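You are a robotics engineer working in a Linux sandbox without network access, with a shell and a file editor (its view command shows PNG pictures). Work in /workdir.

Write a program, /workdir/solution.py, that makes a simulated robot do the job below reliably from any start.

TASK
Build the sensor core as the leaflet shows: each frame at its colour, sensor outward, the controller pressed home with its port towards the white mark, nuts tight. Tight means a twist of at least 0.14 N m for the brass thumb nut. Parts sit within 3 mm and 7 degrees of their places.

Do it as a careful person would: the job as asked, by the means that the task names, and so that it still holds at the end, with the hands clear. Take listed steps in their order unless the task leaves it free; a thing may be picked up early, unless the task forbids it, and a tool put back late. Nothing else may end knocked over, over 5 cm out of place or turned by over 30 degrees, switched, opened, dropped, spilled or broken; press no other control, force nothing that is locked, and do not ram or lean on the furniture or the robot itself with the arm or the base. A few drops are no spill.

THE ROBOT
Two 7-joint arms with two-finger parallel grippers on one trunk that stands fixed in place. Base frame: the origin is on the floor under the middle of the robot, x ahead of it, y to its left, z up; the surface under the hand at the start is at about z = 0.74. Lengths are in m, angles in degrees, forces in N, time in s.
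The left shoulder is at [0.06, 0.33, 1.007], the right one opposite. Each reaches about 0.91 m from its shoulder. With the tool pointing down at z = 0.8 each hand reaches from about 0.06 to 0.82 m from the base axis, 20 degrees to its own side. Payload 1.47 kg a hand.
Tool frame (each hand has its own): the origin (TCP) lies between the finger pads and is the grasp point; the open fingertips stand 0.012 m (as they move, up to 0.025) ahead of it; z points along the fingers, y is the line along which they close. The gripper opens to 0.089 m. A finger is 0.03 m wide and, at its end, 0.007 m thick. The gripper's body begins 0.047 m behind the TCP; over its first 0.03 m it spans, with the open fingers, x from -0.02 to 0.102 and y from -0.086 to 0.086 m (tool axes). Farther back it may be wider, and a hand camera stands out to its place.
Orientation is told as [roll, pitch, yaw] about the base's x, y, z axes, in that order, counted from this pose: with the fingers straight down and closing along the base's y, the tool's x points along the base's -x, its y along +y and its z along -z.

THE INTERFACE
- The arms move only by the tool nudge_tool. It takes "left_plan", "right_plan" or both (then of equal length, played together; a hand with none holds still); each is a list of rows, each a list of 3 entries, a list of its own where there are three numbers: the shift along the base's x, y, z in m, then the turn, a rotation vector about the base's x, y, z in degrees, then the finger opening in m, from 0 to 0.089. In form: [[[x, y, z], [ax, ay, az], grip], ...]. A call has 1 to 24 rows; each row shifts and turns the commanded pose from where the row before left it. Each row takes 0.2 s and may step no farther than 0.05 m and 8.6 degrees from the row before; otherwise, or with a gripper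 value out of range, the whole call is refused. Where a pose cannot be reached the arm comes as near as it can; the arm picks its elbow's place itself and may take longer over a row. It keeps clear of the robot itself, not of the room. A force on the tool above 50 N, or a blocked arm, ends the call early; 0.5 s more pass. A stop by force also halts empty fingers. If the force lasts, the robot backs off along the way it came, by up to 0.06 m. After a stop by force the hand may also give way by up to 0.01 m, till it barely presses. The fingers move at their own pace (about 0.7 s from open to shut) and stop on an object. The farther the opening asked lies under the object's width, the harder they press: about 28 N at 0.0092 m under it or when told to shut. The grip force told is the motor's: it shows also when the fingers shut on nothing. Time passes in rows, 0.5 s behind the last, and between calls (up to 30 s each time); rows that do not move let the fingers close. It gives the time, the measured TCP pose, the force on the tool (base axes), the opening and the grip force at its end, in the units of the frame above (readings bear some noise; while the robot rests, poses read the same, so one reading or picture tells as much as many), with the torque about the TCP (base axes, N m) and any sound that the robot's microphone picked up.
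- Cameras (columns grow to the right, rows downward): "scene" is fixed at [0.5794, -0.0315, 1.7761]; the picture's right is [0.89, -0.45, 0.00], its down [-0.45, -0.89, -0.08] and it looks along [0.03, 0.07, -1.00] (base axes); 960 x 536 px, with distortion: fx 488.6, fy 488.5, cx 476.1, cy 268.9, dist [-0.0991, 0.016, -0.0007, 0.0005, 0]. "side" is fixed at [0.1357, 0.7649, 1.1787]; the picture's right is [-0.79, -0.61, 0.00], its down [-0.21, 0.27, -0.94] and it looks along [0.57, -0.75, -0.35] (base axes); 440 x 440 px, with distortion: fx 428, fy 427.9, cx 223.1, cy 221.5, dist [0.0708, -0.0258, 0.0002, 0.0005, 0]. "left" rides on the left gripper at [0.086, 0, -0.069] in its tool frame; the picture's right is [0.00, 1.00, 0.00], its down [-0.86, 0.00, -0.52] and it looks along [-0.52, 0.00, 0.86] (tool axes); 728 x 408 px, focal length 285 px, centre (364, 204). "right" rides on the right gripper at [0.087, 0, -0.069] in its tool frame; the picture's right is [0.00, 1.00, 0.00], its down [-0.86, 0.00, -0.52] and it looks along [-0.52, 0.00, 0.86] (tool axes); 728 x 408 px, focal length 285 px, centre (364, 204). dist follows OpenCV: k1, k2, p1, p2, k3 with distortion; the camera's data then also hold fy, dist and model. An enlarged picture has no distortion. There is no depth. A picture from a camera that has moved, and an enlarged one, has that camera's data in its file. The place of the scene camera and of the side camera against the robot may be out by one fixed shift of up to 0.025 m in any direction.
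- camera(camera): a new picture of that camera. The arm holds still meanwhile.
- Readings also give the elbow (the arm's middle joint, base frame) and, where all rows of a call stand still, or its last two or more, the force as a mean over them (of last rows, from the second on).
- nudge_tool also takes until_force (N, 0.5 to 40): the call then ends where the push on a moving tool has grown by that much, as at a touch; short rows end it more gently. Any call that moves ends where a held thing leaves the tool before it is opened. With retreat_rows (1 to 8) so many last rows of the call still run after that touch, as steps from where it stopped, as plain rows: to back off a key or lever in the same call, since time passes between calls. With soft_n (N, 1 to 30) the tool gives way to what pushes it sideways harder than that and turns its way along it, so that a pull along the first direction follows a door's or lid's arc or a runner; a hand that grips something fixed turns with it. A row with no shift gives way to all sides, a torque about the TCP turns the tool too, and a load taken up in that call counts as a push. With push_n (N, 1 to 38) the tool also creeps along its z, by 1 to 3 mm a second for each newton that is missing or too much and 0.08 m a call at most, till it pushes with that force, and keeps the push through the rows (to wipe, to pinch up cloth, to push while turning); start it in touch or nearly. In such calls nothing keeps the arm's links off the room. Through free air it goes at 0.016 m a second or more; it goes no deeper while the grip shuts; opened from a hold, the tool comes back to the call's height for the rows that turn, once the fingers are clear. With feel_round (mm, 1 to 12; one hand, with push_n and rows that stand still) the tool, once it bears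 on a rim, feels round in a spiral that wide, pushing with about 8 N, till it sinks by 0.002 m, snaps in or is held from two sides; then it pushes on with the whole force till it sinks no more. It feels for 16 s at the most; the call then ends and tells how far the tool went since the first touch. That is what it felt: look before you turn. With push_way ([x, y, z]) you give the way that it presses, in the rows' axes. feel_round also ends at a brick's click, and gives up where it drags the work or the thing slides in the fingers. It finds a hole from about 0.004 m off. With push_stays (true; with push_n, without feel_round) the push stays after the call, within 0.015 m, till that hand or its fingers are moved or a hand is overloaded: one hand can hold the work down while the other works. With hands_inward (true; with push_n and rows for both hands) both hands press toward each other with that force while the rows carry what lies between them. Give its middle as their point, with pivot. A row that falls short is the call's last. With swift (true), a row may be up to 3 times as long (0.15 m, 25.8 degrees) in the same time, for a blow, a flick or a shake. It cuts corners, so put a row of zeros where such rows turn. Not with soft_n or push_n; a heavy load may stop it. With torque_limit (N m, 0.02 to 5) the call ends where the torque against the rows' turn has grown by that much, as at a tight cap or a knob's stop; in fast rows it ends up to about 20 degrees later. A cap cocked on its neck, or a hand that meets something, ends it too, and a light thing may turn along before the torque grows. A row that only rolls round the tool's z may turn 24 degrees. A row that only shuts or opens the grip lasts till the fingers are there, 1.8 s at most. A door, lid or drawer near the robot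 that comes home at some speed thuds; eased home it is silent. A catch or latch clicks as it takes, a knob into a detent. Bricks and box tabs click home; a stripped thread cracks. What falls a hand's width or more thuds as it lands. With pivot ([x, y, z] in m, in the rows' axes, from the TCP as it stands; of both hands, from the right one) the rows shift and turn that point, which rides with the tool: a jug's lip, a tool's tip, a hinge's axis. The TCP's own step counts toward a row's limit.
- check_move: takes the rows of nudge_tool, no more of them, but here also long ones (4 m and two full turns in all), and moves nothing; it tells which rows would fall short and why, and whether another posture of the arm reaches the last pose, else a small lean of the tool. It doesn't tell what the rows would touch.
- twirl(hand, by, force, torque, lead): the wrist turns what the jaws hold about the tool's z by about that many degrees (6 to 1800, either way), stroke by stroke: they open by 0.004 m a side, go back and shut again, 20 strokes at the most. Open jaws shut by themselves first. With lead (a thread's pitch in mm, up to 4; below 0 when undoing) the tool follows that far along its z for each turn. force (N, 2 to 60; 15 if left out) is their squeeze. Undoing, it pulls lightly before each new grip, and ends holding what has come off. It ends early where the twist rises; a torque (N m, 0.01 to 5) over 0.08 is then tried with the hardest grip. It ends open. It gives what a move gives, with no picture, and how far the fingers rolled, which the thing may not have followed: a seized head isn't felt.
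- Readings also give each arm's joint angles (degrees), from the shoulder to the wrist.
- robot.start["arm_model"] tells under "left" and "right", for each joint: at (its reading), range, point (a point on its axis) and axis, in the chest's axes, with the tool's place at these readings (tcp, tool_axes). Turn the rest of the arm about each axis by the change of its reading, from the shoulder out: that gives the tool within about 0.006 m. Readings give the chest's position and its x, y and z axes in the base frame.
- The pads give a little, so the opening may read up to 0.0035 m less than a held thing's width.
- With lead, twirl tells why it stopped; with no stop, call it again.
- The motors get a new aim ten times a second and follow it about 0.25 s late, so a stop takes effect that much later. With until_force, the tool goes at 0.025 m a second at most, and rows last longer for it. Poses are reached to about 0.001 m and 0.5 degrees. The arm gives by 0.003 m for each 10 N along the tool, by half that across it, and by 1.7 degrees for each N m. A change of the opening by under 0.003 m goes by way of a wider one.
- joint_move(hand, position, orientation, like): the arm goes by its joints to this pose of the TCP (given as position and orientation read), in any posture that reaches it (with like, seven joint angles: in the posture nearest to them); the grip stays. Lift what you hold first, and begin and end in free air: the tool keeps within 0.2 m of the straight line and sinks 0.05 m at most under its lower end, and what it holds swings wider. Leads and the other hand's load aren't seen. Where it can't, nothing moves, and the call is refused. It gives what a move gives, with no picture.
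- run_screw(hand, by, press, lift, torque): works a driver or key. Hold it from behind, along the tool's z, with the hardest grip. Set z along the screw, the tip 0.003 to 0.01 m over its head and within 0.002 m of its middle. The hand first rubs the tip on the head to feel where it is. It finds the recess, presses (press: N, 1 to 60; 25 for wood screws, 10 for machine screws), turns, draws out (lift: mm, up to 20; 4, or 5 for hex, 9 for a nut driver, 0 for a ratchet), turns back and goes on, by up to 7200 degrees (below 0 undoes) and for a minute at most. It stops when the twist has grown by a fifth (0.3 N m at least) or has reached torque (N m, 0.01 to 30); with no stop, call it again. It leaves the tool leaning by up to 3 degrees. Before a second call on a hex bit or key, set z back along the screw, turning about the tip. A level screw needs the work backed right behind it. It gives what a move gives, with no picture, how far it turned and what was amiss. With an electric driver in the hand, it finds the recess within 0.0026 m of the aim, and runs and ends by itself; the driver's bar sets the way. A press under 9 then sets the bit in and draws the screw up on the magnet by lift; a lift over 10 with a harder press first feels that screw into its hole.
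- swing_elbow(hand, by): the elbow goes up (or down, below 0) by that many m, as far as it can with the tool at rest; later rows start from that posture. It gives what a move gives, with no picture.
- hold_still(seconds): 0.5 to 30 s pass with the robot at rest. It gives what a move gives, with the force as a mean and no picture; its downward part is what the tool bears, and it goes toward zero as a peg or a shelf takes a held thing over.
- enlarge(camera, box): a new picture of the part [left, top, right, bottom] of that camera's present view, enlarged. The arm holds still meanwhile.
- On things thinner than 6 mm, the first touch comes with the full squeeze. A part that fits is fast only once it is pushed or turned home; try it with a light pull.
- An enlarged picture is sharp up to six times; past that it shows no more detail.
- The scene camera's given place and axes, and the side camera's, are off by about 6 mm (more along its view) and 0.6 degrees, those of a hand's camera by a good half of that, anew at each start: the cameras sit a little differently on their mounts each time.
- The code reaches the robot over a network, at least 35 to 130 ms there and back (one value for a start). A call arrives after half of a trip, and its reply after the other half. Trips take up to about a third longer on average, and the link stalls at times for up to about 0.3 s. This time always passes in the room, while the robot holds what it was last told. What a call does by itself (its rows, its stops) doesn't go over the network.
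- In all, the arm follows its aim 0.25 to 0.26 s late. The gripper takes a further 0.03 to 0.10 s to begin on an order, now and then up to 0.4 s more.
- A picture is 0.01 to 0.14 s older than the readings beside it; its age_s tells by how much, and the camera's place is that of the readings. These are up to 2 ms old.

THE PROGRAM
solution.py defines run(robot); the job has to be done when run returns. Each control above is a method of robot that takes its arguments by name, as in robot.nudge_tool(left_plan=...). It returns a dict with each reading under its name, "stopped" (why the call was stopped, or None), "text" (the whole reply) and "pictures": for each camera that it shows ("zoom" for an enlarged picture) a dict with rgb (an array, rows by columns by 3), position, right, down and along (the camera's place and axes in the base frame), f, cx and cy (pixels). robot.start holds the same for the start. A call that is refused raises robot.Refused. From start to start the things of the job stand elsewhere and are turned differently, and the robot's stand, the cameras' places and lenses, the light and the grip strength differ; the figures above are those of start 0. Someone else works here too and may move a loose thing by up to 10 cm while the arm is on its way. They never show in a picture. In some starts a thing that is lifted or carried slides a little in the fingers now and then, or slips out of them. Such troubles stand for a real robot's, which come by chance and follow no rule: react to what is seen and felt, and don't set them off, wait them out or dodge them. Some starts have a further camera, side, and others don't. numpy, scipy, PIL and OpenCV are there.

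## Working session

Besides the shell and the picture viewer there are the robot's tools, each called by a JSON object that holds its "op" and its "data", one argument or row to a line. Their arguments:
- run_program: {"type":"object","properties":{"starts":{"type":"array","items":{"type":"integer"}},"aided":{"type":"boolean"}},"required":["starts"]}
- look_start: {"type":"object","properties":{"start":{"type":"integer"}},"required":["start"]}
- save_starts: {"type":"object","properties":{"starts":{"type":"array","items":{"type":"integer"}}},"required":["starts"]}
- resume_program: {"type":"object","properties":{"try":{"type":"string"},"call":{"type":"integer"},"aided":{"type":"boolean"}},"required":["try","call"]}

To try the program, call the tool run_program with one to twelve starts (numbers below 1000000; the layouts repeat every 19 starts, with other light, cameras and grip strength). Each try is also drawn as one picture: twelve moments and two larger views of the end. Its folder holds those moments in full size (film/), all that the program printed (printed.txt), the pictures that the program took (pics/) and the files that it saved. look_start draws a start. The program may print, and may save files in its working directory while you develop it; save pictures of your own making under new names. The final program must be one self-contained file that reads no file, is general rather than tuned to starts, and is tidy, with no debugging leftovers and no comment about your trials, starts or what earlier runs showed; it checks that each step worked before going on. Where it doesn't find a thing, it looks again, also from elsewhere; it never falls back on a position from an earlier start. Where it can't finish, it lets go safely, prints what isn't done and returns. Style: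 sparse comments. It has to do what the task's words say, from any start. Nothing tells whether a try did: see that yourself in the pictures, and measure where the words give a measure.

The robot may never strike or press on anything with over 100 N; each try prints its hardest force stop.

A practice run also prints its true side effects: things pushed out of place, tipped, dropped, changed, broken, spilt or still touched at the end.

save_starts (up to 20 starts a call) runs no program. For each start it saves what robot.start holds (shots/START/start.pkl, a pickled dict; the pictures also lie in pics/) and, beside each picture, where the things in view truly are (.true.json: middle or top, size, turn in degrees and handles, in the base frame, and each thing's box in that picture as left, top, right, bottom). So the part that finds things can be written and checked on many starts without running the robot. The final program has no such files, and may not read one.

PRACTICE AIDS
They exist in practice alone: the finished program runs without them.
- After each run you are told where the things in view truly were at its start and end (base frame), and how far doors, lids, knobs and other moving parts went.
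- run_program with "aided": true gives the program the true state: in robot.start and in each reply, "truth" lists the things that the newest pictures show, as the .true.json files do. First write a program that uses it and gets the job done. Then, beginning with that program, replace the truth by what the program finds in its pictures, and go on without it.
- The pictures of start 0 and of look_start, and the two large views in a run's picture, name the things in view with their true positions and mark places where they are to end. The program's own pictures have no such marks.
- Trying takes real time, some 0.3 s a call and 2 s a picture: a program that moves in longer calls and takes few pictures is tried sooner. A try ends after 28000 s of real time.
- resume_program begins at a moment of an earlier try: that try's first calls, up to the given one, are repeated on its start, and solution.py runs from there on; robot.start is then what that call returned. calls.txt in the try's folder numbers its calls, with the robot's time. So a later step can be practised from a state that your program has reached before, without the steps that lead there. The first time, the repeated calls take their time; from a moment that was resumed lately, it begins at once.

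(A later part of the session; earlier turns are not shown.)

```bash
cd /workdir && cat src/h_build.py
```

```text
# ---------------------------------------------------------------- building

TWISTS = 0.2, 0.175, 0.16


class Builder(Handler):
    def __init__(self, robot):
        super().__init__(robot)
        self.done = {}

    def watch(self, arm, thing, zoom):
        """A view of the core from the side, by the hand that is not at work."""
        eye, point, options = self.other(arm), thing.middle, []
        for azimuth, slant in product(range(50, 171, 15), (50, 62)):
            T = stance(point, eye.side * azimuth, 0.38, slant, 27)
            if eye.reaches(T) and (self.above_all(eye, T) == T).all() and (angles := eye.posture(T)) is not None:
                flat = abs(towards(eye.side * azimuth) @ arm.T[:3, 1])
                askew = 4 * max(0, 0.6 - flat) if thing.kind in FRAMES.values() else abs(flat - 0.75)
                cramped = 50 * max(0, 0.02 - eye.elbow_room(angles)) + max(0, abs(angles[0]) - 30) / 30
                options.append((abs(azimuth - 100) / 90 + abs(slant - 62) / 100 + askew + cramped, T))
        if not options:
            return []
        T = min(options, key=FIRST)[1]
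        if norm(eye.T[:3, 3] - T[:3, 3]) > 0.06:
            if eye.grip < OPEN:
                eye.fingers(OPEN)
            try:
                self.travel(eye, T)
            except Trouble:
                return []
        return [eye.view(zoom, arm.hand)]

    def views(self, arm, thing):
        zoom = np.vstack([around(thing.corners, 0.01), self.core.corners])
        return [arm.view(zoom), *self.watch(arm, thing, zoom)]

    def measure_core(self, views):
        kind = self.assembly()
        hiders = self.near(self.core.middle, 0.15, *(thing for thing in self.things if thing.seated))
        score, T = fit(kind.shape, self.core.T, views, LEVEL, hiders=hiders, reaches=(2.5, 1.6, 1.0, 0.6, 0.4))
        if score < 0.45:
            T = refined(kind, self.core.T, views, 0.012, range(-8, 9, 2), hiders).T
            score = agreement(kind.shape, T, views, hiders)
        note("core", round(score, 2), T, (T - self.core.T)[:3, 3] * 1e3)  #dbg
        self.core.measured = score > 0.35
        if not self.core.measured:
            snap("core", views, [Thing(kind, T)])  #dbg
            raise Trouble("the base is no longer where it was")
        self.move_core(T)

    def inspect(self, arm):
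        """Measures the held thing and the core from both hands."""
        thing, shape = arm.load, arm.load.kind.shape
        self.check_hold(arm)
        views = self.views(arm, thing)
        self.check_hold(arm)
        self.measure_core(views)
        hiders, axes = self.near(thing.middle, 0.15, thing), arm.T[:3, :3]
        pivot = apply(thing.T, np.array(arm.pinch.centre) * MM)
        fine = min(4, np.degrees(0.002 / shape.radius))
        score, T = 0, thing.T
        for turns, span in ((6, 0.012), (18, 0.02)):
            poses = [turned(thing.T, axes[:, 1] * fine * k, pivot) for k in range(-turns, turns + 1)]
            aside = thing.kind is not NUT or span > 0.015
            found = sweep(shape, poses, views, grid(span, 0.001, axes[:, 0] * aside, axes[:, 2]), 0.001, hiders, 2)
            score, T = max((fit(shape, P, views, (3 if aside else 0.15, 0.4, 3, 1, 4, 1), axes, pivot, hiders)
                            for P in (T, *(P for _, P in found))), key=FIRST)
            if score > 0.45:
                break
        note("in hand", round(score, 2), apply(inv(arm.T), apply(T, np.array(arm.pinch.centre) * MM)) * 1e3 - apply(inv(arm.T), pivot) * 1e3, rotvec(T[:3, :3] @ thing.T[:3, :3].T) @ axes)  #dbg
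        snap("held", views, [Thing(thing.kind, T), self.core])  #dbg
        if score < 0.35:
            raise Trouble(f"the {thing.kind.name} cannot be made out in the fingers")
        if thing.kind in FRAMES.values():
            T = faced(thing.kind, T, views, hiders, 0.15)
        if thing.kind is NUT and between(T[:3, 2], -axes[:, 2]) < 6:
            T = turned(T, np.degrees(np.cross(axes[:, 2], T[:3, 2])), apply(T, shape.middle))
        thing.T, arm.held = T, inv(arm.T) @ T
        for other in self.things:
            if thing.kind is CONTROLLER and other.kind is DECK:
                other.T = judged(DECK, other.T, views, [thing.body, self.core.body]).T

    def home(self, step, seat=None):
        """Where a part belongs; the controller goes by the deck, which has some play."""
        core = self.core.T
        if step.kind is CONTROLLER:
            core = next(thing.T for thing in self.things if thing.kind is DECK) @ inv(STEPS[2].seat)
        return core @ (step.seat if seat is None else seat)

    def sits(self, thing, step, high=1.8):
        """Whether the thing is in its place, or at most so many millimetres over it."""
        home = self.home(step)
        shift, turn = thing.middle - apply(home, thing.kind.shape.middle), (inv(home) @ thing.T)[:3, :3]
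        note("  off", shift * 1e3, between(turn[:, 2], EZ), wrap(heading(turn[:, 0]), thing.kind.period))  #dbg
        return (norm(shift[:2]) < 0.002 and -0.0025 < shift[2] < high * MM
                and between(turn[:, 2], EZ) < 6 and abs(wrap(heading(turn[:, 0]), thing.kind.period)) < 6)

    def bring(self, arm, step):
        """Carries the held part over its seat and returns the seat; None if it cannot go there as it is held."""
        for _ in range(3):
            target, held = self.target(hold_of(arm), arm.load, step), arm.held
            if target is None:
                return None
            self.travel(arm, lifted(self.core.T @ target[1] @ inv(held), step.entry * MM + 0.016))
            self.inspect(arm)
            corners = arm.load.kind.shape.corners
            if np.abs(apply(held, corners) - apply(arm.held, corners)).max() < 0.003:
                return target[1]
        raise Trouble(f"the {arm.load.kind.name} keeps shifting in the fingers")

    def feel_in(self, arm, goal, foot, entry, deep):
        """Lowers a part till it is `deep` in its fit, sliding about where it bears on the rim; the goal as felt."""
        tare, misses = arm.force, 0
        for _ in range(45):
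            shift, turn = arm.miss(goal, foot)
            push = arm.force - tare
            note("  feel", round((entry + shift[2]) * 1e3, 1), shift[:2] * -1e3, turn, push)  #dbg
            if entry + shift[2] > deep:
                return goal
            if push[2] > 2.5:
                misses, goal = misses + 1, shifted(goal, 0.07 * MM * push * (1, 1, 0))
            aside = 0.35 * MM * np.sqrt(max(0, misses - 3)) * towards(137.5 * misses)
            sink = -1.2 * MM if push[2] < 2.5 else 0 if push[2] < 6 else MM
            arm.steer((0.8 * (shift + aside) + 0.1 * MM * push) * (1, 1, 0) + EZ * sink, turn, foot)
            self.check_hold(arm)
        raise Trouble(f"the {arm.load.kind.name} does not go in")

    def slide_home(self, arm, goal, foot, tare):
        """Follows the fit down, giving way sideways, till the part bears on its seat."""
        stride = 0.009
        for _ in range(25):
            shift, turn = arm.miss(goal, foot)
            push = arm.force - tare
            note("  slide", round(shift[2] * 1e3, 1), shift[:2] * -1e3, turn, push)  #dbg
            if push[2] > (5 if shift[2] > -0.002 else 12) or shift[2] > 0.01:
                return
            down = np.clip(-shift[2] - 0.002, 0.0015, stride)
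            stopped = arm.steer((0.5 * shift + 0.12 * MM * push) * (1, 1, 0) - EZ * down, turn, foot,
                                int(down / 0.004) + 1, until_force=8)
            stride = 0.004 if stopped else min(2 * stride, 0.024)
            self.check_hold(arm)

    def peck(self, arm, goal, foot, entry, tare):
        """Sets the pins squarely on their sockets."""
        for _ in range(30):
            shift, turn = arm.miss(goal, foot)
            push = arm.force - tare
            note("  peck", round((entry + shift[2]) * 1e3, 1), shift[:2] * -1e3, turn, push)  #dbg
            if norm(shift[:2]) < 0.5 * MM and (push[2] > 2.5 or entry + shift[2] > 0.002):
                return
            arm.steer(0.7 * shift * (1, 1, 0) + EZ * (1.5 * MM if push[2] > 2 else -MM), turn, foot)

    def plug(self, arm, goal, foot, entry, tare):
        """Pushes the controller in till it snaps; begins anew a little to the side if the pins skid."""
        arm.heard = ""
        for count in range(6):
            spot = shifted(goal, 0.5 * MM * np.sqrt(count) * towards(137.5 * count))
            self.peck(arm, spot, foot, entry, tare)
            for _ in range(25):
                shift, turn = arm.miss(spot, foot)
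                push = arm.force - tare
                note("  plug", round((entry + shift[2]) * 1e3, 1), shift[:2] * -1e3, turn, push, arm.read("torque"))  #dbg
                if entry + shift[2] < 0.002 and (norm(shift[:2]) > 1.2 * MM or push[2] > 15):
                    break
                if push[2] > (14 if "snap" in arm.heard else 19) or shift[2] > 0.001:
                    return
                arm.steer(0.1 * MM * push * (1, 1, 0) - EZ * 0.002, turn, foot)
            arm.steer(EZ * 0.006, STILL, foot, 2)
            self.check_hold(arm)
        raise Trouble("the controller does not go in")

    def press(self, arm, home):
        """Presses the controller home with shut fingers."""
        goals = [tool(apply(home, np.array([-3, 0, 12.7]) * MM) + TIPS, heading(home[:3, 0]) + a) for a in (0, 180)]
        self.bear(arm, min(goals, key=lambda T: abs(arm.wrist(T) - arm.wrist(arm.T)) + 500 * (not arm.reaches(T))), 0, 22)
        self.let_up(arm)

    def start_nut(self, arm, goal, foot, entry, tare):
        """Lowers the nut over the rod's tip till it bears on the thread."""
        for _ in range(12):
            shift, turn = arm.miss(goal, foot)
            push = arm.force - tare
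            note("  nut", round((entry + shift[2]) * 1e3, 1), shift[:2] * -1e3, turn, push)  #dbg
            if entry + shift[2] > 0.007:
                break
            if push[2] > 4:
                return
            arm.steer((0.5 * shift + 0.1 * MM * push) * (1, 1, 0) - EZ * 0.001, turn, foot)
            self.check_hold(arm)
        raise Trouble("the nut missed its rod")

    def spin_down(self, arm, place):
        """Runs the nut down its rod; tells whether it has come to bear."""
        for _ in range(4):
            why = arm.call("twirl", hand=arm.name, by=900, force=15, lead=1, torque=0.06)["stopped"]
            note("twirl", arm.T, arm.wrist(arm.T), arm.readings.get("fingers rolled"), why)  #dbg
            arm.aim = arm.T
            arm.fingers(0.034)
            if why:
                break
            arm.settle(tool(place, split(arm.T)[1]))
        self.withdraw(arm, 0.034)
        return bool(why) and "nothing" not in why

    def wring(self, arm, torque):
        """Rolls the hand clockwise; tells whether the twist rose that far."""
        why = arm.play([[STILL.tolist(), (3 * arm.aim[:3, 2]).tolist(), arm.grip]] * 20, torque_limit=torque)
        note("wring", torque, arm.gap * 1e3, arm.force, arm.T, bool(why))  #dbg
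        return "torque" in (why or "")

    def tighten(self, arm, step):
        """Screws down the nut that is in the fingers; since they slip on its rim, they finish by pressing on its face."""
        nut, arm.load = arm.load, None
        nut.T = self.home(step)
        rim, face = (nut.T[:3, 3] + EZ * height for height in (arm.held[2, 3] + MM, 12.8 * MM + TIPS[2]))
        yaw = heading(rim - arm.shoulder) + 210
        self.core.measured = False
        if not self.spin_down(arm, rim):
            raise Trouble("the nut does not run down its rod")
        self.travel(arm, tool(rim, yaw))
        arm.settle(tool(rim, yaw))
        arm.fingers(0)
        tight = arm.holds and self.wring(arm, TWISTS[1])
        self.withdraw(arm, 0.034)
        for torque in TWISTS:
            self.bear(arm, tool(face, yaw), 0.004, 28)
            tight |= self.wring(arm, torque)
            self.let_up(arm)
            if tight:
                return
        raise Trouble("the nut is not tight")

    def insert(self, arm, step, seat):
        thing, entry = arm.load, step.entry * MM
        goal = self.home(step, seat) @ inv(arm.held)
        foot = apply(arm.held, (0, -0.03, 0) if thing.kind in FRAMES.values() else STILL)
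        arm.steer(*arm.miss(lifted(goal, entry + 0.003), foot), foot, 4, until_force=6)
        arm.settle(lifted(goal, entry + 0.002), foot)
        self.check_hold(arm)
        tare = arm.force
        if thing.kind is CONTROLLER:
            self.plug(arm, goal, foot, entry, tare)
        elif thing.kind is NUT:
            self.start_nut(arm, self.feel_in(arm, goal, foot, entry, 0.0032), foot, entry, tare)
            return self.tighten(arm, step)
        else:
            self.slide_home(arm, self.feel_in(arm, goal, foot, entry, min(0.003, entry - 0.0022)), foot, tare)
        self.release(arm)

    def confirm(self, arm, thing, step, high=1.8):
        """The views which show that the thing is in its place; it looks from other sides before it says no."""
        shape = thing.kind.shape
        for wrists in (None, ((60, 45), (170, 140, 300))):
            views = self.views(arm, thing) if wrists is None else [
                self.look(arm, thing.middle, side, 0.26, 35, around(self.core.corners, 0.015)) for side in wrists]
            self.measure_core(views)
            hiders = self.near(thing.middle, 0.15, thing)
            home = min((self.home(step, seat) for seat in step.seats()), key=lambda T: norm((T - thing.T)[:3, :3]))
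            (_, raised), = sweep(shape, [home], views, np.outer(np.arange(30) * MM, EZ), MM, hiders, 1)
            score, T = max((fit(shape, P, views, (1.5, 1.5, 2, 2, 2, 2), hiders=hiders) for P in (home, raised, thing.T)),
                           key=FIRST)
            note("confirm", round(score, 2), T)  #dbg
            snap("confirm", views, [Thing(thing.kind, T), self.core])  #dbg
            if score > 0.3:
                thing.T = T
                if self.sits(thing, step, high):
                    return views
        raise Trouble(f"the {thing.kind.name} is not in its place")

    def audit(self, arm, views):
        """Takes a part off the list of those done if it has been dislodged since."""
        for step, thing in list(self.done.items()):
            hiders = self.near(thing.middle, 0.15, thing)
            plain = sum(len(view.outline(*thing.body, hiders)[0]) for view in views) > 60
            if plain and fit(thing.kind.shape, thing.T, views, (1,) * 6, hiders=hiders)[0] < 0.27:
                note("DOUBT", thing)  #dbg
                try:
                    self.confirm(arm, thing, step)
                except Trouble as trouble:
                    print(f"Going back: {trouble}.")
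                    note("UNSEATED", thing, trouble)  #dbg
                    thing.seated, thing.fallen = False, True
                    del self.done[step]

    def begun(self, thing, step):
        """Whether a part that no hand holds is on its way into its place already."""
        if thing.kind is not NUT:
            return self.sits(thing, step, step.entry if thing.kind is CONTROLLER else 1.8)
        off = apply(inv(self.home(step)), thing.T[:3, 3])
        return norm(off[:2]) < 0.006 and -0.003 < off[2] < step.entry * MM and thing.T[2, 2] > 0.95

    def fetch(self, step):
        """Finds the part and lifts it, unless it is begun already; the hand for it, and the part."""
        thing = self.find(step.kind)
        begun = self.begun(thing, step)
        if begun and thing.kind is not NUT:
            return self.nearest(thing.middle), thing
        if begun:
            thing.T = lifted(self.home(step), thing.T[2, 3] - self.home(step)[2, 3])
        grasp = self.choose(thing, step, detours=not begun)
        self.pick(thing, grasp)
        if begun:
            self.tighten(grasp.arm, step)
        else:
            self.lift(grasp.arm)
        return grasp.arm, thing

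    def attempt(self, step):
        """One go at a part, from wherever it now is; tells whether it is in."""
        arm = next((arm for arm in self.arms if arm.load), None)
        if not self.core.measured:
            eye = self.other(arm) if arm else self.nearest(self.core.middle)
            self.find_core(eye)
            self.park(eye)
        arm, thing = (arm, arm.load) if arm else self.fetch(step)
        arm.heard = ""
        if arm.load:
            seat = self.bring(arm, step)
            if seat is None:
                self.regrip(arm, step)
                return False
            self.insert(arm, step, seat)
        if thing.kind is CONTROLLER:
            self.confirm(arm, thing, step, step.entry + 1)
            if "snap" not in arm.heard or not self.sits(thing, step, 0.8):
                self.press(arm, self.home(step))
        views = self.confirm(arm, thing, step)
        thing.seated, thing.fallen = True, False
        self.audit(arm, views)
        self.done[step] = thing
        return True

    def free(self, arm, lay_down):
        """Gets a hand clear of the work; it lets go of what does not come free."""
        arm.aim = arm.T
        if arm.load:
            try:
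                self.check_hold(arm)
                self.lift(arm)
                self.rise(arm)
                return lay_down(arm.load) and self.set_down(arm)
            except Trouble as trouble:
                print(f"Also, {trouble}.")
            if arm.load and arm.load.corners[:, 2].min() > self.ceiling() - 0.01:
                return
        if not arm.parked:
            arm.load = None
            self.withdraw(arm, max(arm.grip, arm.gap + RELEASE * (not arm.grip)))
            self.park(arm)

    def recover(self, lay_down):
        for arm in sorted(self.arms, key=lambda arm: arm.load is not None):
            try:
                self.free(arm, lay_down)
            except Trouble as trouble:
                print(f"Also, {trouble}.")

    def persist(self, action, *arguments, tries=4):
        """Repeats an action till it goes through; a part is gripped anew after every second failure."""
        self.tried, self.missed = [], []
        for count in range(tries):
            try:
                if action(*arguments) is not False:
                    return
            except Trouble as trouble:
                print(f"Trying again: {trouble}.")
                note("TROUBLE", trouble)  #dbg
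                self.recover(lambda thing: thing is self.core
                             or count % 2 and (count > 5 or thing.kind not in FRAMES.values()))
        raise Lost("trying again did not help")

    def prepare(self):
        self.persist(self.survey)
        seen, arm = self.core.T, self.nearest(self.core.middle)
        self.persist(self.calibrate, arm)
        self.align_scene(seen)
        self.persist(self.sort_frames)
        self.persist(self.place_core, arm)
        self.persist(self.calibrate, self.other(arm))

    def left(self):
        return [step for step in STEPS if step not in self.done]

    def build(self):
        for _ in range(len(STEPS) + 6):
            for step in self.left()[:1]:
                note("==== step", step.kind.name)  #dbg
                if not any(thing.fallen for thing in self.things):
                    self.persist(self.remember)
                self.persist(self.attempt, step, tries=24)

    def finish(self):
        """Lays down whatever is still held and takes both hands away."""
        for _ in range(2):
            self.recover(lambda thing: True)


def run(robot):
    builder = Builder(robot)
    begin(builder)  #dbg
    try:
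        builder.prepare()
        only(builder)  #dbg
        builder.build()
    except (Lost, robot.Refused) as why:
        print(f"Stopped: {why}.")
    try:
        builder.finish()
    except robot.Refused as why:
        print(f"The hands are not parked: {why}.")
    left = ", ".join(step.kind.name for step in builder.left())
    print(f"Not done: {left}." if left else "The sensor core is built.")
```

```bash
cd /workdir && ./mk final && grep -n "note(\|snap(\|keep(\|begin(\|only(" solution.py; wc -l solution.py; cp solution.py final_027.py; cp -r src src_027
```

```text
unused []
2451 solution.py
```

{"op": "run_program", "data": {
  "starts": [17,18,41,48,51,23,25,27,33,34,59,66]
}}

```text
start 17: the program ran to its end; ended at 2280 s after 1301 calls; force stops 0; side effects: none; picture: runs/027_start17/film.png
truly, at the start (base frame, m): core base middle [0.511, 0.117, 0.793], turned -147.0 degrees; yellow sensor frame middle [0.535, 0.368, 0.786], turned 0.0 degrees; red sensor frame middle [0.535, 0.324, 0.786], turned 0.0 degrees; green sensor frame middle [0.535, 0.28, 0.786], turned 0.0 degrees; blue sensor frame middle [0.535, 0.236, 0.786], turned 0.0 degrees; black corner post middle [0.57, -0.089, 0.79], turned -92.0 degrees; black corner post middle [0.569, -0.137, 0.79], turned -92.0 degrees; black corner post middle [0.567, -0.185, 0.79], turned -92.0 degrees; black corner post middle [0.566, -0.233, 0.79], turned -92.0 degrees; orange battery pack middle [0.708, -0.058, 0.748], turned 90.0 degrees; drive motor middle [0.462, 0.431, 0.753], turned -114.0 degrees; green deck board middle [0.682, -0.166, 0.755], turned -116.0 degrees; top frame middle [0.664, 0.359, 0.755], turned -86.0 degrees; brass thumb nut middle [0.538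, 0.0, 0.746], turned 62.0 degrees; brass thumb nut middle [0.379, -0.044, 0.746], turned -124.0 degrees; brass thumb nut middle [0.387, -0.147, 0.746], turned -129.0 degrees
truly, at the end (base frame, m): core base middle [0.466, 0.092, 0.793], turned -151.0 degrees; yellow sensor frame middle [0.422, 0.068, 0.79], turned -61.0 degrees; red sensor frame middle [0.442, 0.135, 0.79], turned -151.0 degrees; green sensor frame middle [0.49, 0.048, 0.79], turned 28.0 degrees; blue sensor frame middle [0.509, 0.115, 0.79], turned 119.0 degrees; black corner post middle [0.447, 0.028, 0.79], turned -154.0 degrees; black corner post middle [0.53, 0.073, 0.79], turned -151.0 degrees; black corner post middle [0.485, 0.155, 0.79], turned 29.0 degrees; black corner post middle [0.402, 0.11, 0.79], turned 27.0 degrees; orange battery pack middle [0.457, 0.108, 0.756], turned -151.0 degrees; drive motor middle [0.475, 0.075, 0.761], turned -151.0 degrees; green deck board middle [0.466, 0.091, 0.785], turned -151.0 degrees; top frame middle [0.466, 0.091, 0.847], turned 119.0 degrees; brass thumb nut middle [0.402, 0.11, 0.841], turned 46.0 degrees; brass thumb nut middle [0.485, 0.155, 0.841], turned -140.0 degrees; brass thumb nut middle [0.53, 0.073, 0.841], turned -100.0 degrees
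Trying again: the battery slipped out of the fingers.
Trying again: the battery slipped out of the fingers.
Trying again: the nut does not go in.
Also, the nut is caught on its rod.
The sensor core is built.

start 18: the program ran to its end; ended at 2342 s after 1410 calls; force stops 0; side effects: none; picture: runs/027_start18/film.png
truly, at the start (base frame, m): core base middle [0.496, 0.027, 0.793], turned -55.0 degrees; yellow sensor frame middle [0.465, 0.351, 0.786], turned 3.0 degrees; red sensor frame middle [0.467, 0.307, 0.786], turned 3.0 degrees; green sensor frame middle [0.469, 0.263, 0.786], turned 3.0 degrees; blue sensor frame middle [0.472, 0.219, 0.786], turned 3.0 degrees; black corner post middle [0.56, -0.124, 0.79], turned -89.0 degrees; black corner post middle [0.561, -0.172, 0.79], turned -89.0 degrees; black corner post middle [0.562, -0.22, 0.79], turned -89.0 degrees; black corner post middle [0.564, -0.268, 0.79], turned -89.0 degrees; orange battery pack middle [0.707, -0.053, 0.748], turned -32.0 degrees; drive motor middle [0.573, 0.172, 0.753], turned -153.0 degrees; green deck board middle [0.714, -0.242, 0.755], turned -91.0 degrees; top frame middle [0.64, 0.317, 0.755], turned -70.0 degrees; brass thumb nut middle [0.488, -0.122, 0.754], turned -175.0 degrees; brass thumb nut middle [0.314, -0.069, 0.746], turned 133.0 degrees; brass thumb nut middle [0.324, -0.217, 0.746], turned 90.0 degrees
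truly, at the end (base frame, m): core base middle [0.496, 0.033, 0.793], turned -55.0 degrees; yellow sensor frame middle [0.524, -0.007, 0.79], turned 34.0 degrees; red sensor frame middle [0.455, 0.005, 0.79], turned -56.0 degrees; green sensor frame middle [0.536, 0.062, 0.79], turned 125.0 degrees; blue sensor frame middle [0.468, 0.074, 0.79], turned -145.0 degrees; black corner post middle [0.561, 0.022, 0.79], turned 34.0 degrees; black corner post middle [0.508, 0.099, 0.79], turned 35.0 degrees; black corner post middle [0.431, 0.045, 0.79], turned 35.0 degrees; black corner post middle [0.484, -0.032, 0.79], turned 40.0 degrees; orange battery pack middle [0.481, 0.023, 0.756], turned -55.0 degrees; drive motor middle [0.512, 0.044, 0.761], turned -55.0 degrees; green deck board middle [0.496, 0.033, 0.785], turned -55.0 degrees; top frame middle [0.496, 0.034, 0.847], turned 125.0 degrees; brass thumb nut middle [0.484, -0.032, 0.841], turned 70.0 degrees; brass thumb nut middle [0.431, 0.045, 0.841], turned -1.0 degrees; brass thumb nut middle [0.562, 0.021, 0.841], turned -115.0 degrees
Trying again: the motor slipped out of the fingers.
Trying again: the blue frame slipped out of the fingers.
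Trying again: the green frame slipped out of the fingers.
Trying again: the green frame slipped out of the fingers.
The sensor core is built.

start 41: the program ran to its end; ended at 2134 s after 1260 calls; force stops 0; side effects: none; picture: runs/027_start41/film.png
truly, at the start (base frame, m): core base middle [0.423, 0.124, 0.793], turned -79.0 degrees; yellow sensor frame middle [0.512, 0.404, 0.786], turned -2.0 degrees; red sensor frame middle [0.51, 0.36, 0.786], turned -2.0 degrees; green sensor frame middle [0.508, 0.316, 0.786], turned -2.0 degrees; blue sensor frame middle [0.507, 0.272, 0.786], turned -2.0 degrees; black corner post middle [0.581, -0.089, 0.79], turned -93.0 degrees; black corner post middle [0.578, -0.137, 0.79], turned -93.0 degrees; black corner post middle [0.576, -0.185, 0.79], turned -93.0 degrees; black corner post middle [0.574, -0.233, 0.79], turned -93.0 degrees; orange battery pack middle [0.481, -0.004, 0.748], turned -117.0 degrees; drive motor middle [0.557, 0.072, 0.753], turned -57.0 degrees; green deck board middle [0.732, -0.13, 0.755], turned -86.0 degrees; top frame middle [0.64, 0.347, 0.755], turned -91.0 degrees; brass thumb nut middle [0.421, -0.112, 0.746], turned -81.0 degrees; brass thumb nut middle [0.357, -0.077, 0.746], turned 173.0 degrees; brass thumb nut middle [0.416, -0.329, 0.746], turned -73.0 degrees
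truly, at the end (base frame, m): core base middle [0.422, 0.127, 0.793], turned -82.0 degrees; yellow sensor frame middle [0.429, 0.078, 0.79], turned 8.0 degrees; red sensor frame middle [0.374, 0.12, 0.79], turned -82.0 degrees; green sensor frame middle [0.471, 0.134, 0.79], turned 98.0 degrees; blue sensor frame middle [0.416, 0.176, 0.79], turned -172.0 degrees; black corner post middle [0.475, 0.087, 0.79], turned 99.0 degrees; black corner post middle [0.462, 0.18, 0.79], turned -81.0 degrees; black corner post middle [0.369, 0.167, 0.79], turned 99.0 degrees; black corner post middle [0.382, 0.074, 0.79], turned -84.0 degrees; orange battery pack middle [0.403, 0.124, 0.756], turned -82.0 degrees; drive motor middle [0.441, 0.13, 0.761], turned -82.0 degrees; green deck board middle [0.422, 0.127, 0.785], turned -82.0 degrees; top frame middle [0.422, 0.127, 0.847], turned 8.0 degrees; brass thumb nut middle [0.475, 0.087, 0.841], turned -176.0 degrees; brass thumb nut middle [0.382, 0.074, 0.841], turned 44.0 degrees; brass thumb nut middle [0.369, 0.167, 0.841], turned -34.0 degrees
Trying again: the nut is not tight.
The sensor core is built.

start 48: the program ran to its end; ended at 2092 s after 1239 calls; force stops 0; side effects: none; picture: runs/027_start48/film.png
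truly, at the start (base frame, m): core base middle [0.569, 0.068, 0.793], turned 176.0 degrees; yellow sensor frame middle [0.452, 0.384, 0.786], turned 9.0 degrees; red sensor frame middle [0.459, 0.341, 0.786], turned 9.0 degrees; green sensor frame middle [0.466, 0.297, 0.786], turned 9.0 degrees; blue sensor frame middle [0.473, 0.254, 0.786], turned 9.0 degrees; black corner post middle [0.586, -0.108, 0.79], turned -99.0 degrees; black corner post middle [0.579, -0.156, 0.79], turned -99.0 degrees; black corner post middle [0.571, -0.203, 0.79], turned -99.0 degrees; black corner post middle [0.564, -0.25, 0.79], turned -99.0 degrees; orange battery pack middle [0.752, -0.255, 0.748], turned 147.0 degrees; drive motor middle [0.445, 0.11, 0.753], turned -175.0 degrees; green deck board middle [0.695, -0.128, 0.755], turned -120.0 degrees; top frame middle [0.661, 0.262, 0.755], turned -46.0 degrees; brass thumb nut middle [0.415, -0.109, 0.746], turned 84.0 degrees; brass thumb nut middle [0.415, -0.05, 0.746], turned -73.0 degrees; brass thumb nut middle [0.52, -0.195, 0.754], turned -99.0 degrees
truly, at the end (base frame, m): core base middle [0.547, 0.048, 0.793], turned -139.0 degrees; yellow sensor frame middle [0.51, 0.015, 0.79], turned -49.0 degrees; red sensor frame middle [0.514, 0.085, 0.79], turned -138.0 degrees; green sensor frame middle [0.579, 0.011, 0.79], turned 41.0 degrees; blue sensor frame middle [0.584, 0.081, 0.79], turned 131.0 degrees; black corner post middle [0.543, -0.018, 0.79], turned -139.0 degrees; black corner post middle [0.613, 0.044, 0.79], turned -47.0 degrees; black corner post middle [0.551, 0.115, 0.79], turned -141.0 degrees; black corner post middle [0.481, 0.053, 0.79], turned -141.0 degrees; orange battery pack middle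 [0.535, 0.063, 0.756], turned -139.0 degrees; drive motor middle [0.56, 0.034, 0.761], turned -139.0 degrees; green deck board middle [0.547, 0.049, 0.785], turned -139.0 degrees; top frame middle [0.547, 0.048, 0.847], turned -49.0 degrees; brass thumb nut middle [0.613, 0.044, 0.841], turned 53.0 degrees; brass thumb nut middle [0.551, 0.115, 0.841], turned 1.0 degrees; brass thumb nut middle [0.481, 0.053, 0.841], turned -106.0 degrees
Trying again: the red frame does not go in.
The sensor core is built.

start 51: the program ran to its end; ended at 1968 s after 1115 calls; force stops 0; side effects: none; picture: runs/027_start51/film.png
truly, at the start (base frame, m): core base middle [0.497, 0.036, 0.793], turned -132.0 degrees; yellow sensor frame middle [0.497, 0.362, 0.786], turned 6.0 degrees; red sensor frame middle [0.501, 0.318, 0.786], turned 6.0 degrees; green sensor frame middle [0.506, 0.274, 0.786], turned 6.0 degrees; blue sensor frame middle [0.51, 0.231, 0.786], turned 6.0 degrees; black corner post middle [0.579, -0.124, 0.79], turned -86.0 degrees; black corner post middle [0.582, -0.172, 0.79], turned -86.0 degrees; black corner post middle [0.586, -0.219, 0.79], turned -86.0 degrees; black corner post middle [0.59, -0.267, 0.79], turned -86.0 degrees; orange battery pack middle [0.663, -0.34, 0.748], turned -48.0 degrees; drive motor middle [0.708, -0.096, 0.753], turned 21.0 degrees; green deck board middle [0.698, -0.208, 0.755], turned -106.0 degrees; top frame middle [0.641, 0.274, 0.755], turned -85.0 degrees; brass thumb nut middle [0.358, -0.013, 0.746], turned -58.0 degrees; brass thumb nut middle [0.454, -0.151, 0.746], turned 73.0 degrees; brass thumb nut middle [0.545, -0.204, 0.754], turned -73.0 degrees
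truly, at the end (base frame, m): core base middle [0.496, 0.033, 0.793], turned -134.0 degrees; yellow sensor frame middle [0.461, -0.002, 0.79], turned -44.0 degrees; red sensor frame middle [0.461, 0.068, 0.79], turned -135.0 degrees; green sensor frame middle [0.531, -0.001, 0.79], turned 46.0 degrees; blue sensor frame middle [0.53, 0.068, 0.79], turned 135.0 degrees; black corner post middle [0.497, -0.033, 0.79], turned -133.0 degrees; black corner post middle [0.562, 0.034, 0.79], turned -132.0 degrees; black corner post middle [0.495, 0.1, 0.79], turned -133.0 degrees; black corner post middle [0.429, 0.033, 0.79], turned -136.0 degrees; orange battery pack middle [0.483, 0.046, 0.756], turned -134.0 degrees; drive motor middle [0.509, 0.02, 0.761], turned -134.0 degrees; green deck board middle [0.495, 0.033, 0.785], turned -134.0 degrees; top frame middle [0.496, 0.033, 0.847], turned 136.0 degrees; brass thumb nut middle [0.562, 0.034, 0.841], turned 167.0 degrees; brass thumb nut middle [0.495, 0.1, 0.841], turned -118.0 degrees; brass thumb nut middle [0.429, 0.032, 0.841], turned -71.0 degrees
The sensor core is built.

start 23: the program ran to its end; ended at 339 s after 273 calls; force stops 0; side effects: co pack is still touched; picture: runs/027_start23/film.png
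truly, at the start (base frame, m): core base middle [0.484, 0.067, 0.793], turned -154.0 degrees; yellow sensor frame middle [0.585, 0.352, 0.786], turned -28.0 degrees; red sensor frame middle [0.565, 0.313, 0.786], turned -28.0 degrees; green sensor frame middle [0.544, 0.274, 0.786], turned -28.0 degrees; blue sensor frame middle [0.523, 0.235, 0.786], turned -28.0 degrees; black corner post middle [0.619, -0.077, 0.79], turned -89.0 degrees; black corner post middle [0.621, -0.125, 0.79], turned -89.0 degrees; black corner post middle [0.622, -0.173, 0.79], turned -89.0 degrees; black corner post middle [0.623, -0.221, 0.79], turned -89.0 degrees; orange battery pack middle [0.697, -0.28, 0.748], turned -177.0 degrees; drive motor middle [0.695, 0.213, 0.753], turned 177.0 degrees; green deck board middle [0.756, -0.1, 0.755], turned -62.0 degrees; top frame middle [0.724, 0.31, 0.755], turned -96.0 degrees; brass thumb nut middle [0.413, -0.105, 0.746], turned -119.0 degrees; brass thumb nut middle [0.471, -0.196, 0.746], turned -129.0 degrees; brass thumb nut middle [0.539, -0.184, 0.75], turned 34.0 degrees
truly, at the end (base frame, m): core base middle [0.484, 0.067, 0.793], turned -154.0 degrees; yellow sensor frame middle [0.585, 0.352, 0.786], turned -28.0 degrees; red sensor frame middle [0.565, 0.313, 0.786], turned -28.0 degrees; green sensor frame middle [0.544, 0.274, 0.786], turned -28.0 degrees; blue sensor frame middle [0.523, 0.235, 0.786], turned -28.0 degrees; black corner post middle [0.619, -0.077, 0.79], turned -89.0 degrees; black corner post middle [0.621, -0.125, 0.79], turned -89.0 degrees; black corner post middle [0.622, -0.173, 0.79], turned -89.0 degrees; black corner post middle [0.623, -0.221, 0.79], turned -89.0 degrees; orange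 battery pack middle [0.356, 0.18, 1.014], turned -90.0 degrees; drive motor middle [0.695, 0.213, 0.753], turned 177.0 degrees; green deck board middle [0.756, -0.1, 0.755], turned -62.0 degrees; top frame middle [0.724, 0.31, 0.755], turned -96.0 degrees; brass thumb nut middle [0.413, -0.105, 0.746], turned -119.0 degrees; brass thumb nut middle [0.471, -0.196, 0.746], turned -129.0 degrees; brass thumb nut middle [0.539, -0.184, 0.75], turned 34.0 degrees
Trying again: the battery slipped out of the fingers.
Trying again: the right hand did not get there.
Trying again: the right hand did not get there.
Also, the right hand did not get there.
Trying again: the right hand did not get there.
Trying again: the right hand did not get there.
Also, the right hand did not get there.
Trying again: the right hand did not get there.
Trying again: the right hand did not get there.
Also, the right hand did not get there.
Trying again: the right hand did not get there.
Trying again: the right hand did not get there.
Also, the right hand did not get there.
Trying again: the right hand did not get there.
Trying again: the right hand did not get there.
Also, the right hand did not get there.
Trying again: the right hand did not get there.
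Trying again: the right hand did not get there.
Also, the right hand did not get there.
Trying again: the right hand did not get there.
Trying again: the right hand did not get there.
Also, the right hand did not get there.
Trying again: the right hand did not get there.
Trying again: the right hand did not get there.
Also, the right hand did not get there.
Trying again: the right hand did not get there.
Trying again: the right hand did not get there.
Also, the right hand did not get there.
Trying again: the right hand did not get there.
Trying again: the right hand did not get there.
Also, the right hand did not get there.
Trying again: the right hand did not get there.
Trying again: the right hand did not get there.
Also, the right hand did not get there.
Stopped: trying again did not help.
Also, the right hand did not get there.
Also, the right hand did not get there.
Not done: battery, motor, deck, controller, post, post, post, post, blue frame, green frame, red frame, yellow frame, top frame, nut, nut, nut, nut.

start 25: the program ran to its end; ended at 2048 s after 1176 calls; force stops 0; side effects: none; picture: runs/027_start25/film.png
truly, at the start (base frame, m): core base middle [0.616, -0.027, 0.793], turned 97.0 degrees; yellow sensor frame middle [0.435, 0.25, 0.786], turned 35.0 degrees; red sensor frame middle [0.46, 0.214, 0.786], turned 35.0 degrees; green sensor frame middle [0.486, 0.177, 0.786], turned 35.0 degrees; blue sensor frame middle [0.511, 0.141, 0.786], turned 35.0 degrees; black corner post middle [0.631, -0.232, 0.79], turned -93.0 degrees; black corner post middle [0.629, -0.279, 0.79], turned -93.0 degrees; black corner post middle [0.626, -0.327, 0.79], turned -93.0 degrees; black corner post middle [0.624, -0.375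, 0.79], turned -93.0 degrees; orange battery pack middle [0.415, -0.008, 0.748], turned 156.0 degrees; drive motor middle [0.655, 0.273, 0.753], turned 161.0 degrees; green deck board middle [0.757, -0.283, 0.755], turned -59.0 degrees; top frame middle [0.729, 0.147, 0.755], turned -94.0 degrees; brass thumb nut middle [0.573, -0.138, 0.746], turned 98.0 degrees; brass thumb nut middle [0.4, -0.16, 0.746], turned 117.0 degrees; brass thumb nut middle [0.574, -0.325, 0.754], turned -93.0 degrees
truly, at the end (base frame, m): core base middle [0.569, 0.001, 0.793], turned 96.0 degrees; yellow sensor frame middle [0.564, 0.05, 0.79], turned -174.0 degrees; red sensor frame middle [0.618, 0.006, 0.79], turned 95.0 degrees; green sensor frame middle [0.52, -0.005, 0.79], turned -84.0 degrees; blue sensor frame middle [0.574, -0.049, 0.79], turned 6.0 degrees; black corner post middle [0.517, 0.043, 0.79], turned 6.0 degrees; black corner post middle [0.527, -0.051, 0.79], turned 7.0 degrees; black corner post middle [0.62, -0.041, 0.79], turned 12.0 degrees; black corner post middle [0.611, 0.053, 0.79], turned 6.0 degrees; orange battery pack middle [0.588, 0.003, 0.756], turned 96.0 degrees; drive motor middle [0.55, -0.001, 0.761], turned -84.0 degrees; green deck board middle [0.569, 0.001, 0.785], turned 96.0 degrees; top frame middle [0.568, 0.001, 0.847], turned -84.0 degrees; brass thumb nut middle [0.611, 0.053, 0.841], turned 103.0 degrees; brass thumb nut middle [0.527, -0.051, 0.841], turned 155.0 degrees; brass thumb nut middle [0.621, -0.041, 0.841], turned -114.0 degrees
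The sensor core is built.

start 27: the program ran to its end; ended at 2069 s after 1170 calls; force stops 0; side effects: none; picture: runs/027_start27/film.png
truly, at the start (base frame, m): core base middle [0.445, 0.084, 0.793], turned 137.0 degrees; yellow sensor frame middle [0.452, 0.378, 0.786], turned -26.0 degrees; red sensor frame middle [0.433, 0.339, 0.786], turned -26.0 degrees; green sensor frame middle [0.414, 0.299, 0.786], turned -26.0 degrees; blue sensor frame middle [0.394, 0.26, 0.786], turned -26.0 degrees; black corner post middle [0.571, -0.045, 0.79], turned -86.0 degrees; black corner post middle [0.574, -0.093, 0.79], turned -86.0 degrees; black corner post middle [0.577, -0.141, 0.79], turned -86.0 degrees; black corner post middle [0.58, -0.188, 0.79], turned -86.0 degrees; orange battery pack middle [0.717, -0.033, 0.748], turned -39.0 degrees; drive motor middle [0.554, 0.51, 0.753], turned -77.0 degrees; green deck board middle [0.69, -0.139, 0.755], turned -64.0 degrees; top frame middle [0.652, 0.298, 0.755], turned -93.0 degrees; brass thumb nut middle [0.406, -0.115, 0.746], turned 28.0 degrees; brass thumb nut middle [0.392, -0.054, 0.746], turned -27.0 degrees; brass thumb nut middle [0.536, -0.136, 0.754], turned 162.0 degrees
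truly, at the end (base frame, m): core base middle [0.441, 0.086, 0.793], turned 135.0 degrees; yellow sensor frame middle [0.408, 0.121, 0.79], turned -135.0 degrees; red sensor frame middle [0.477, 0.121, 0.79], turned 134.0 degrees; green sensor frame middle [0.407, 0.051, 0.79], turned -45.0 degrees; blue sensor frame middle [0.477, 0.051, 0.79], turned 45.0 degrees; black corner post middle [0.375, 0.087, 0.79], turned 39.0 degrees; black corner post middle [0.441, 0.02, 0.79], turned 45.0 degrees; black corner post middle [0.508, 0.086, 0.79], turned 45.0 degrees; black corner post middle [0.442, 0.153, 0.79], turned 45.0 degrees; orange battery pack middle [0.454, 0.1, 0.756], turned 135.0 degrees; drive motor middle [0.428, 0.073, 0.761], turned 135.0 degrees; green deck board middle [0.441, 0.086, 0.785], turned 135.0 degrees; top frame middle [0.441, 0.086, 0.847], turned -45.0 degrees; brass thumb nut middle [0.508, 0.086, 0.841], turned -135.0 degrees; brass thumb nut middle [0.375, 0.087, 0.841], turned -66.0 degrees; brass thumb nut middle [0.441, 0.02, 0.841], turned -168.0 degrees
Trying again: the fingers did not close on the battery.
The sensor core is built.

start 33: the program ran to its end; ended at 2128 s after 1165 calls; force stops 0; side effects: none; picture: runs/027_start33/film.png
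truly, at the start (base frame, m): core base middle [0.5, 0.157, 0.793], turned 50.0 degrees; yellow sensor frame middle [0.594, 0.417, 0.786], turned -32.0 degrees; red sensor frame middle [0.57, 0.38, 0.786], turned -32.0 degrees; green sensor frame middle [0.547, 0.342, 0.786], turned -32.0 degrees; blue sensor frame middle [0.524, 0.305, 0.786], turned -32.0 degrees; black corner post middle [0.617, -0.056, 0.79], turned -81.0 degrees; black corner post middle [0.624, -0.104, 0.79], turned -81.0 degrees; black corner post middle [0.631, -0.151, 0.79], turned -81.0 degrees; black corner post middle [0.638, -0.199, 0.79], turned -81.0 degrees; orange battery pack middle [0.676, 0.092, 0.748], turned 6.0 degrees; drive motor middle [0.753, 0.31, 0.753], turned 165.0 degrees; green deck board middle [0.765, -0.132, 0.755], turned -103.0 degrees; top frame middle [0.741, 0.412, 0.755], turned -89.0 degrees; brass thumb nut middle [0.462, -0.011, 0.746], turned -91.0 degrees; brass thumb nut middle [0.59, -0.139, 0.754], turned 163.0 degrees; brass thumb nut middle [0.434, -0.067, 0.746], turned 88.0 degrees
truly, at the end (base frame, m): core base middle [0.481, 0.13, 0.793], turned 50.0 degrees; yellow sensor frame middle [0.512, 0.169, 0.79], turned 140.0 degrees; red sensor frame middle [0.519, 0.099, 0.79], turned 50.0 degrees; green sensor frame middle [0.443, 0.162, 0.79], turned -130.0 degrees; blue sensor frame middle [0.449, 0.093, 0.79], turned -41.0 degrees; black corner post middle [0.475, 0.197, 0.79], turned 50.0 degrees; black corner post middle [0.415, 0.125, 0.79], turned 54.0 degrees; black corner post middle [0.487, 0.064, 0.79], turned -39.0 degrees; black corner post middle [0.547, 0.137, 0.79], turned 49.0 degrees; orange battery pack middle [0.495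, 0.119, 0.756], turned 50.0 degrees; drive motor middle [0.466, 0.142, 0.761], turned -129.0 degrees; green deck board middle [0.481, 0.13, 0.785], turned 50.0 degrees; top frame middle [0.481, 0.131, 0.847], turned -40.0 degrees; brass thumb nut middle [0.487, 0.064, 0.841], turned 31.0 degrees; brass thumb nut middle [0.415, 0.124, 0.841], turned 109.0 degrees; brass thumb nut middle [0.547, 0.137, 0.841], turned -121.0 degrees
The sensor core is built.

start 34: the program ran to its end; ended at 2087 s after 1146 calls; force stops 0; side effects: none; picture: runs/027_start34/film.png
truly, at the start (base frame, m): core base middle [0.525, 0.115, 0.793], turned -117.0 degrees; yellow sensor frame middle [0.518, 0.385, 0.786], turned 4.0 degrees; red sensor frame middle [0.521, 0.341, 0.786], turned 4.0 degrees; green sensor frame middle [0.523, 0.297, 0.786], turned 4.0 degrees; blue sensor frame middle [0.526, 0.253, 0.786], turned 4.0 degrees; black corner post middle [0.567, -0.139, 0.79], turned -83.0 degrees; black corner post middle [0.572, -0.187, 0.79], turned -83.0 degrees; black corner post middle [0.578, -0.234, 0.79], turned -83.0 degrees; black corner post middle [0.584, -0.282, 0.79], turned -83.0 degrees; orange battery pack middle [0.344, -0.035, 0.748], turned 4.0 degrees; drive motor middle [0.657, 0.198, 0.753], turned 63.0 degrees; green deck board middle [0.664, -0.164, 0.755], turned -74.0 degrees; top frame middle [0.675, 0.442, 0.755], turned -38.0 degrees; brass thumb nut middle [0.393, 0.086, 0.746], turned -115.0 degrees; brass thumb nut middle [0.516, -0.009, 0.746], turned -112.0 degrees; brass thumb nut middle [0.586, -0.038, 0.746], turned 14.0 degrees
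truly, at the end (base frame, m): core base middle [0.502, 0.092, 0.793], turned -70.0 degrees; yellow sensor frame middle [0.519, 0.046, 0.79], turned 20.0 degrees; red sensor frame middle [0.455, 0.075, 0.79], turned -69.0 degrees; green sensor frame middle [0.548, 0.109, 0.79], turned 110.0 degrees; blue sensor frame middle [0.485, 0.138, 0.79], turned -159.0 degrees; black corner post middle [0.562, 0.064, 0.79], turned -159.0 degrees; black corner post middle [0.529, 0.153, 0.79], turned -160.0 degrees; black corner post middle [0.441, 0.12, 0.79], turned -163.0 degrees; black corner post middle [0.474, 0.032, 0.79], turned -74.0 degrees; orange battery pack middle [0.484, 0.085, 0.756], turned -70.0 degrees; drive motor middle [0.52, 0.099, 0.761], turned 107.0 degrees; green deck board middle [0.502, 0.092, 0.785], turned -70.0 degrees; top frame middle [0.502, 0.092, 0.847], turned -160.0 degrees; brass thumb nut middle [0.441, 0.12, 0.841], turned -5.0 degrees; brass thumb nut middle [0.562, 0.064, 0.841], turned -91.0 degrees; brass thumb nut middle [0.53, 0.152, 0.841], turned -102.0 degrees
The sensor core is built.

start 59: the program ran to its end; ended at 2255 s after 1220 calls; force stops 0; side effects: none; picture: runs/027_start59/film.png
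truly, at the start (base frame, m): core base middle [0.541, 0.1, 0.793], turned -38.0 degrees; yellow sensor frame middle [0.496, 0.357, 0.786], turned -1.0 degrees; red sensor frame middle [0.495, 0.313, 0.786], turned -1.0 degrees; green sensor frame middle [0.494, 0.269, 0.786], turned -1.0 degrees; blue sensor frame middle [0.493, 0.225, 0.786], turned -1.0 degrees; black corner post middle [0.61, -0.098, 0.79], turned -89.0 degrees; black corner post middle [0.611, -0.146, 0.79], turned -89.0 degrees; black corner post middle [0.612, -0.194, 0.79], turned -89.0 degrees; black corner post middle [0.613, -0.242, 0.79], turned -89.0 degrees; orange battery pack middle [0.736, 0.08, 0.748], turned -20.0 degrees; drive motor middle [0.708, -0.085, 0.753], turned -171.0 degrees; green deck board middle [0.739, -0.168, 0.755], turned -62.0 degrees; top frame middle [0.732, 0.359, 0.755], turned 79.0 degrees; brass thumb nut middle [0.473, -0.061, 0.746], turned 61.0 degrees; brass thumb nut middle [0.512, -0.176, 0.746], turned -66.0 degrees; brass thumb nut middle [0.493, -0.241, 0.746], turned -93.0 degrees
truly, at the end (base frame, m): core base middle [0.529, 0.07, 0.793], turned -51.0 degrees; yellow sensor frame middle [0.56, 0.031, 0.79], turned 39.0 degrees; red sensor frame middle [0.491, 0.039, 0.79], turned -51.0 degrees; green sensor frame middle [0.568, 0.102, 0.79], turned 129.0 degrees; blue sensor frame middle [0.498, 0.109, 0.79], turned -141.0 degrees; black corner post middle [0.595, 0.064, 0.79], turned -141.0 degrees; black corner post middle [0.536, 0.137, 0.79], turned -141.0 degrees; black corner post middle [0.463, 0.077, 0.79], turned -144.0 degrees; black corner post middle [0.522, 0.004, 0.79], turned -142.0 degrees; orange battery pack middle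 [0.515, 0.058, 0.756], turned -50.0 degrees; drive motor middle [0.544, 0.083, 0.761], turned -52.0 degrees; green deck board middle [0.529, 0.071, 0.785], turned -51.0 degrees; top frame middle [0.529, 0.07, 0.847], turned -51.0 degrees; brass thumb nut middle [0.595, 0.063, 0.841], turned -147.0 degrees; brass thumb nut middle [0.522, 0.004, 0.841], turned -104.0 degrees; brass thumb nut middle [0.463, 0.077, 0.841], turned -85.0 degrees
The sensor core is built.

start 66: the program ran to its end; ended at 2097 s after 1188 calls; force stops 0; side effects: none; picture: runs/027_start66/film.png
truly, at the start (base frame, m): core base middle [0.568, 0.082, 0.793], turned 17.0 degrees; yellow sensor frame middle [0.595, 0.348, 0.786], turned -16.0 degrees; red sensor frame middle [0.583, 0.306, 0.786], turned -16.0 degrees; green sensor frame middle [0.57, 0.264, 0.786], turned -16.0 degrees; blue sensor frame middle [0.558, 0.222, 0.786], turned -16.0 degrees; black corner post middle [0.629, -0.147, 0.79], turned -87.0 degrees; black corner post middle [0.632, -0.195, 0.79], turned -87.0 degrees; black corner post middle [0.635, -0.243, 0.79], turned -87.0 degrees; black corner post middle [0.638, -0.291, 0.79], turned -87.0 degrees; orange battery pack middle [0.767, 0.164, 0.748], turned -41.0 degrees; drive motor middle [0.578, 0.471, 0.753], turned 88.0 degrees; green deck board middle [0.716, -0.146, 0.755], turned -86.0 degrees; top frame middle [0.743, 0.345, 0.755], turned 14.0 degrees; brass thumb nut middle [0.683, -0.011, 0.746], turned -148.0 degrees; brass thumb nut middle [0.589, -0.128, 0.754], turned 121.0 degrees; brass thumb nut middle [0.394, -0.136, 0.746], turned 176.0 degrees
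truly, at the end (base frame, m): core base middle [0.54, 0.05, 0.793], turned 16.0 degrees; yellow sensor frame middle [0.587, 0.064, 0.79], turned 106.0 degrees; red sensor frame middle [0.554, 0.003, 0.79], turned 16.0 degrees; green sensor frame middle [0.526, 0.098, 0.79], turned -164.0 degrees; blue sensor frame middle [0.492, 0.036, 0.79], turned -74.0 degrees; black corner post middle [0.571, 0.108, 0.79], turned 18.0 degrees; black corner post middle [0.481, 0.082, 0.79], turned 19.0 degrees; black corner post middle [0.508, -0.008, 0.79], turned 19.0 degrees; black corner post middle [0.598, 0.018, 0.79], turned 14.0 degrees; orange battery pack middle [0.545, 0.032, 0.756], turned 16.0 degrees; drive motor middle [0.534, 0.068, 0.761], turned -163.0 degrees; green deck board middle [0.54, 0.05, 0.785], turned 17.0 degrees; top frame middle [0.54, 0.049, 0.847], turned 16.0 degrees; brass thumb nut middle [0.598, 0.018, 0.841], turned -39.0 degrees; brass thumb nut middle [0.508, -0.009, 0.841], turned 48.0 degrees; brass thumb nut middle [0.481, 0.082, 0.841], turned 149.0 degrees
The sensor core is built.
```

```bash
cd /workdir; ls runs/027_start23 | head -20; sed -n 60,135p runs/027_start23/calls.txt | cut -c1-330
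```

```text
calls.txt
film
film.png
pics
printed.txt
solution.py
60 76.3 s joint_move
61 76.3 s enlarge
62 76.4 s enlarge
63 76.5 s enlarge
64 76.6 s enlarge
65 76.6 s enlarge
66 76.7 s enlarge
67 79.8 s joint_move
68 80.8 s hold_still
69 80.9 s enlarge
70 84.1 s joint_move
71 85.2 s hold_still
72 85.2 s enlarge
73 86.5 s nudge_tool
74 88.0 s joint_move
75 89.1 s hold_still
76 89.1 s enlarge
77 93.9 s nudge_tool
78 95.7 s nudge_tool
79 96.8 s nudge_tool
80 98.6 s nudge_tool
81 100.5 s nudge_tool
82 102.8 s joint_move
83 107.3 s nudge_tool
84 108.5 s nudge_tool
85 110.6 s nudge_tool
86 111.6 s nudge_tool
87 115.5 s joint_move
88 115.6 s enlarge
89 115.7 s enlarge
90 115.7 s enlarge
91 115.8 s enlarge
92 115.9 s enlarge
93 115.9 s enlarge
94 118.5 s joint_move
95 119.5 s hold_still
96 119.6 s enlarge
97 122.0 s joint_move
98 124.8 s joint_move
99 125.9 s hold_still
100 125.9 s enlarge
101 131.4 s joint_move
102 132.5 s hold_still
103 132.5 s enlarge
104 147.8 s nudge_tool
105 150.3 s joint_move
106 151.4 s hold_still
107 151.5 s enlarge
108 155.7 s nudge_tool
109 157.9 s nudge_tool
110 158.6 s nudge_tool
111 159.4 s nudge_tool
112 160.6 s nudge_tool
113 162.3 s nudge_tool
114 164.7 s nudge_tool
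115 168.2 s joint_move
116 173.4 s nudge_tool
117 176.3 s nudge_tool
118 177.8 s nudge_tool
119 178.7 s nudge_tool
120 180.1 s nudge_tool
121 181.2 s nudge_tool
122 182.5 s joint_move
123 183.6 s hold_still
124 183.6 s enlarge
125 186.0 s joint_move
126 187.1 s hold_still
127 187.1 s enlarge
128 193.3 s joint_move
129 195.1 s nudge_tool
130 196.5 s joint_move
131 199.0 s joint_move
132 200.0 s hold_still
133 200.1 s enlarge
134 205.4 s nudge_tool
135 207.7 s nudge_tool
```

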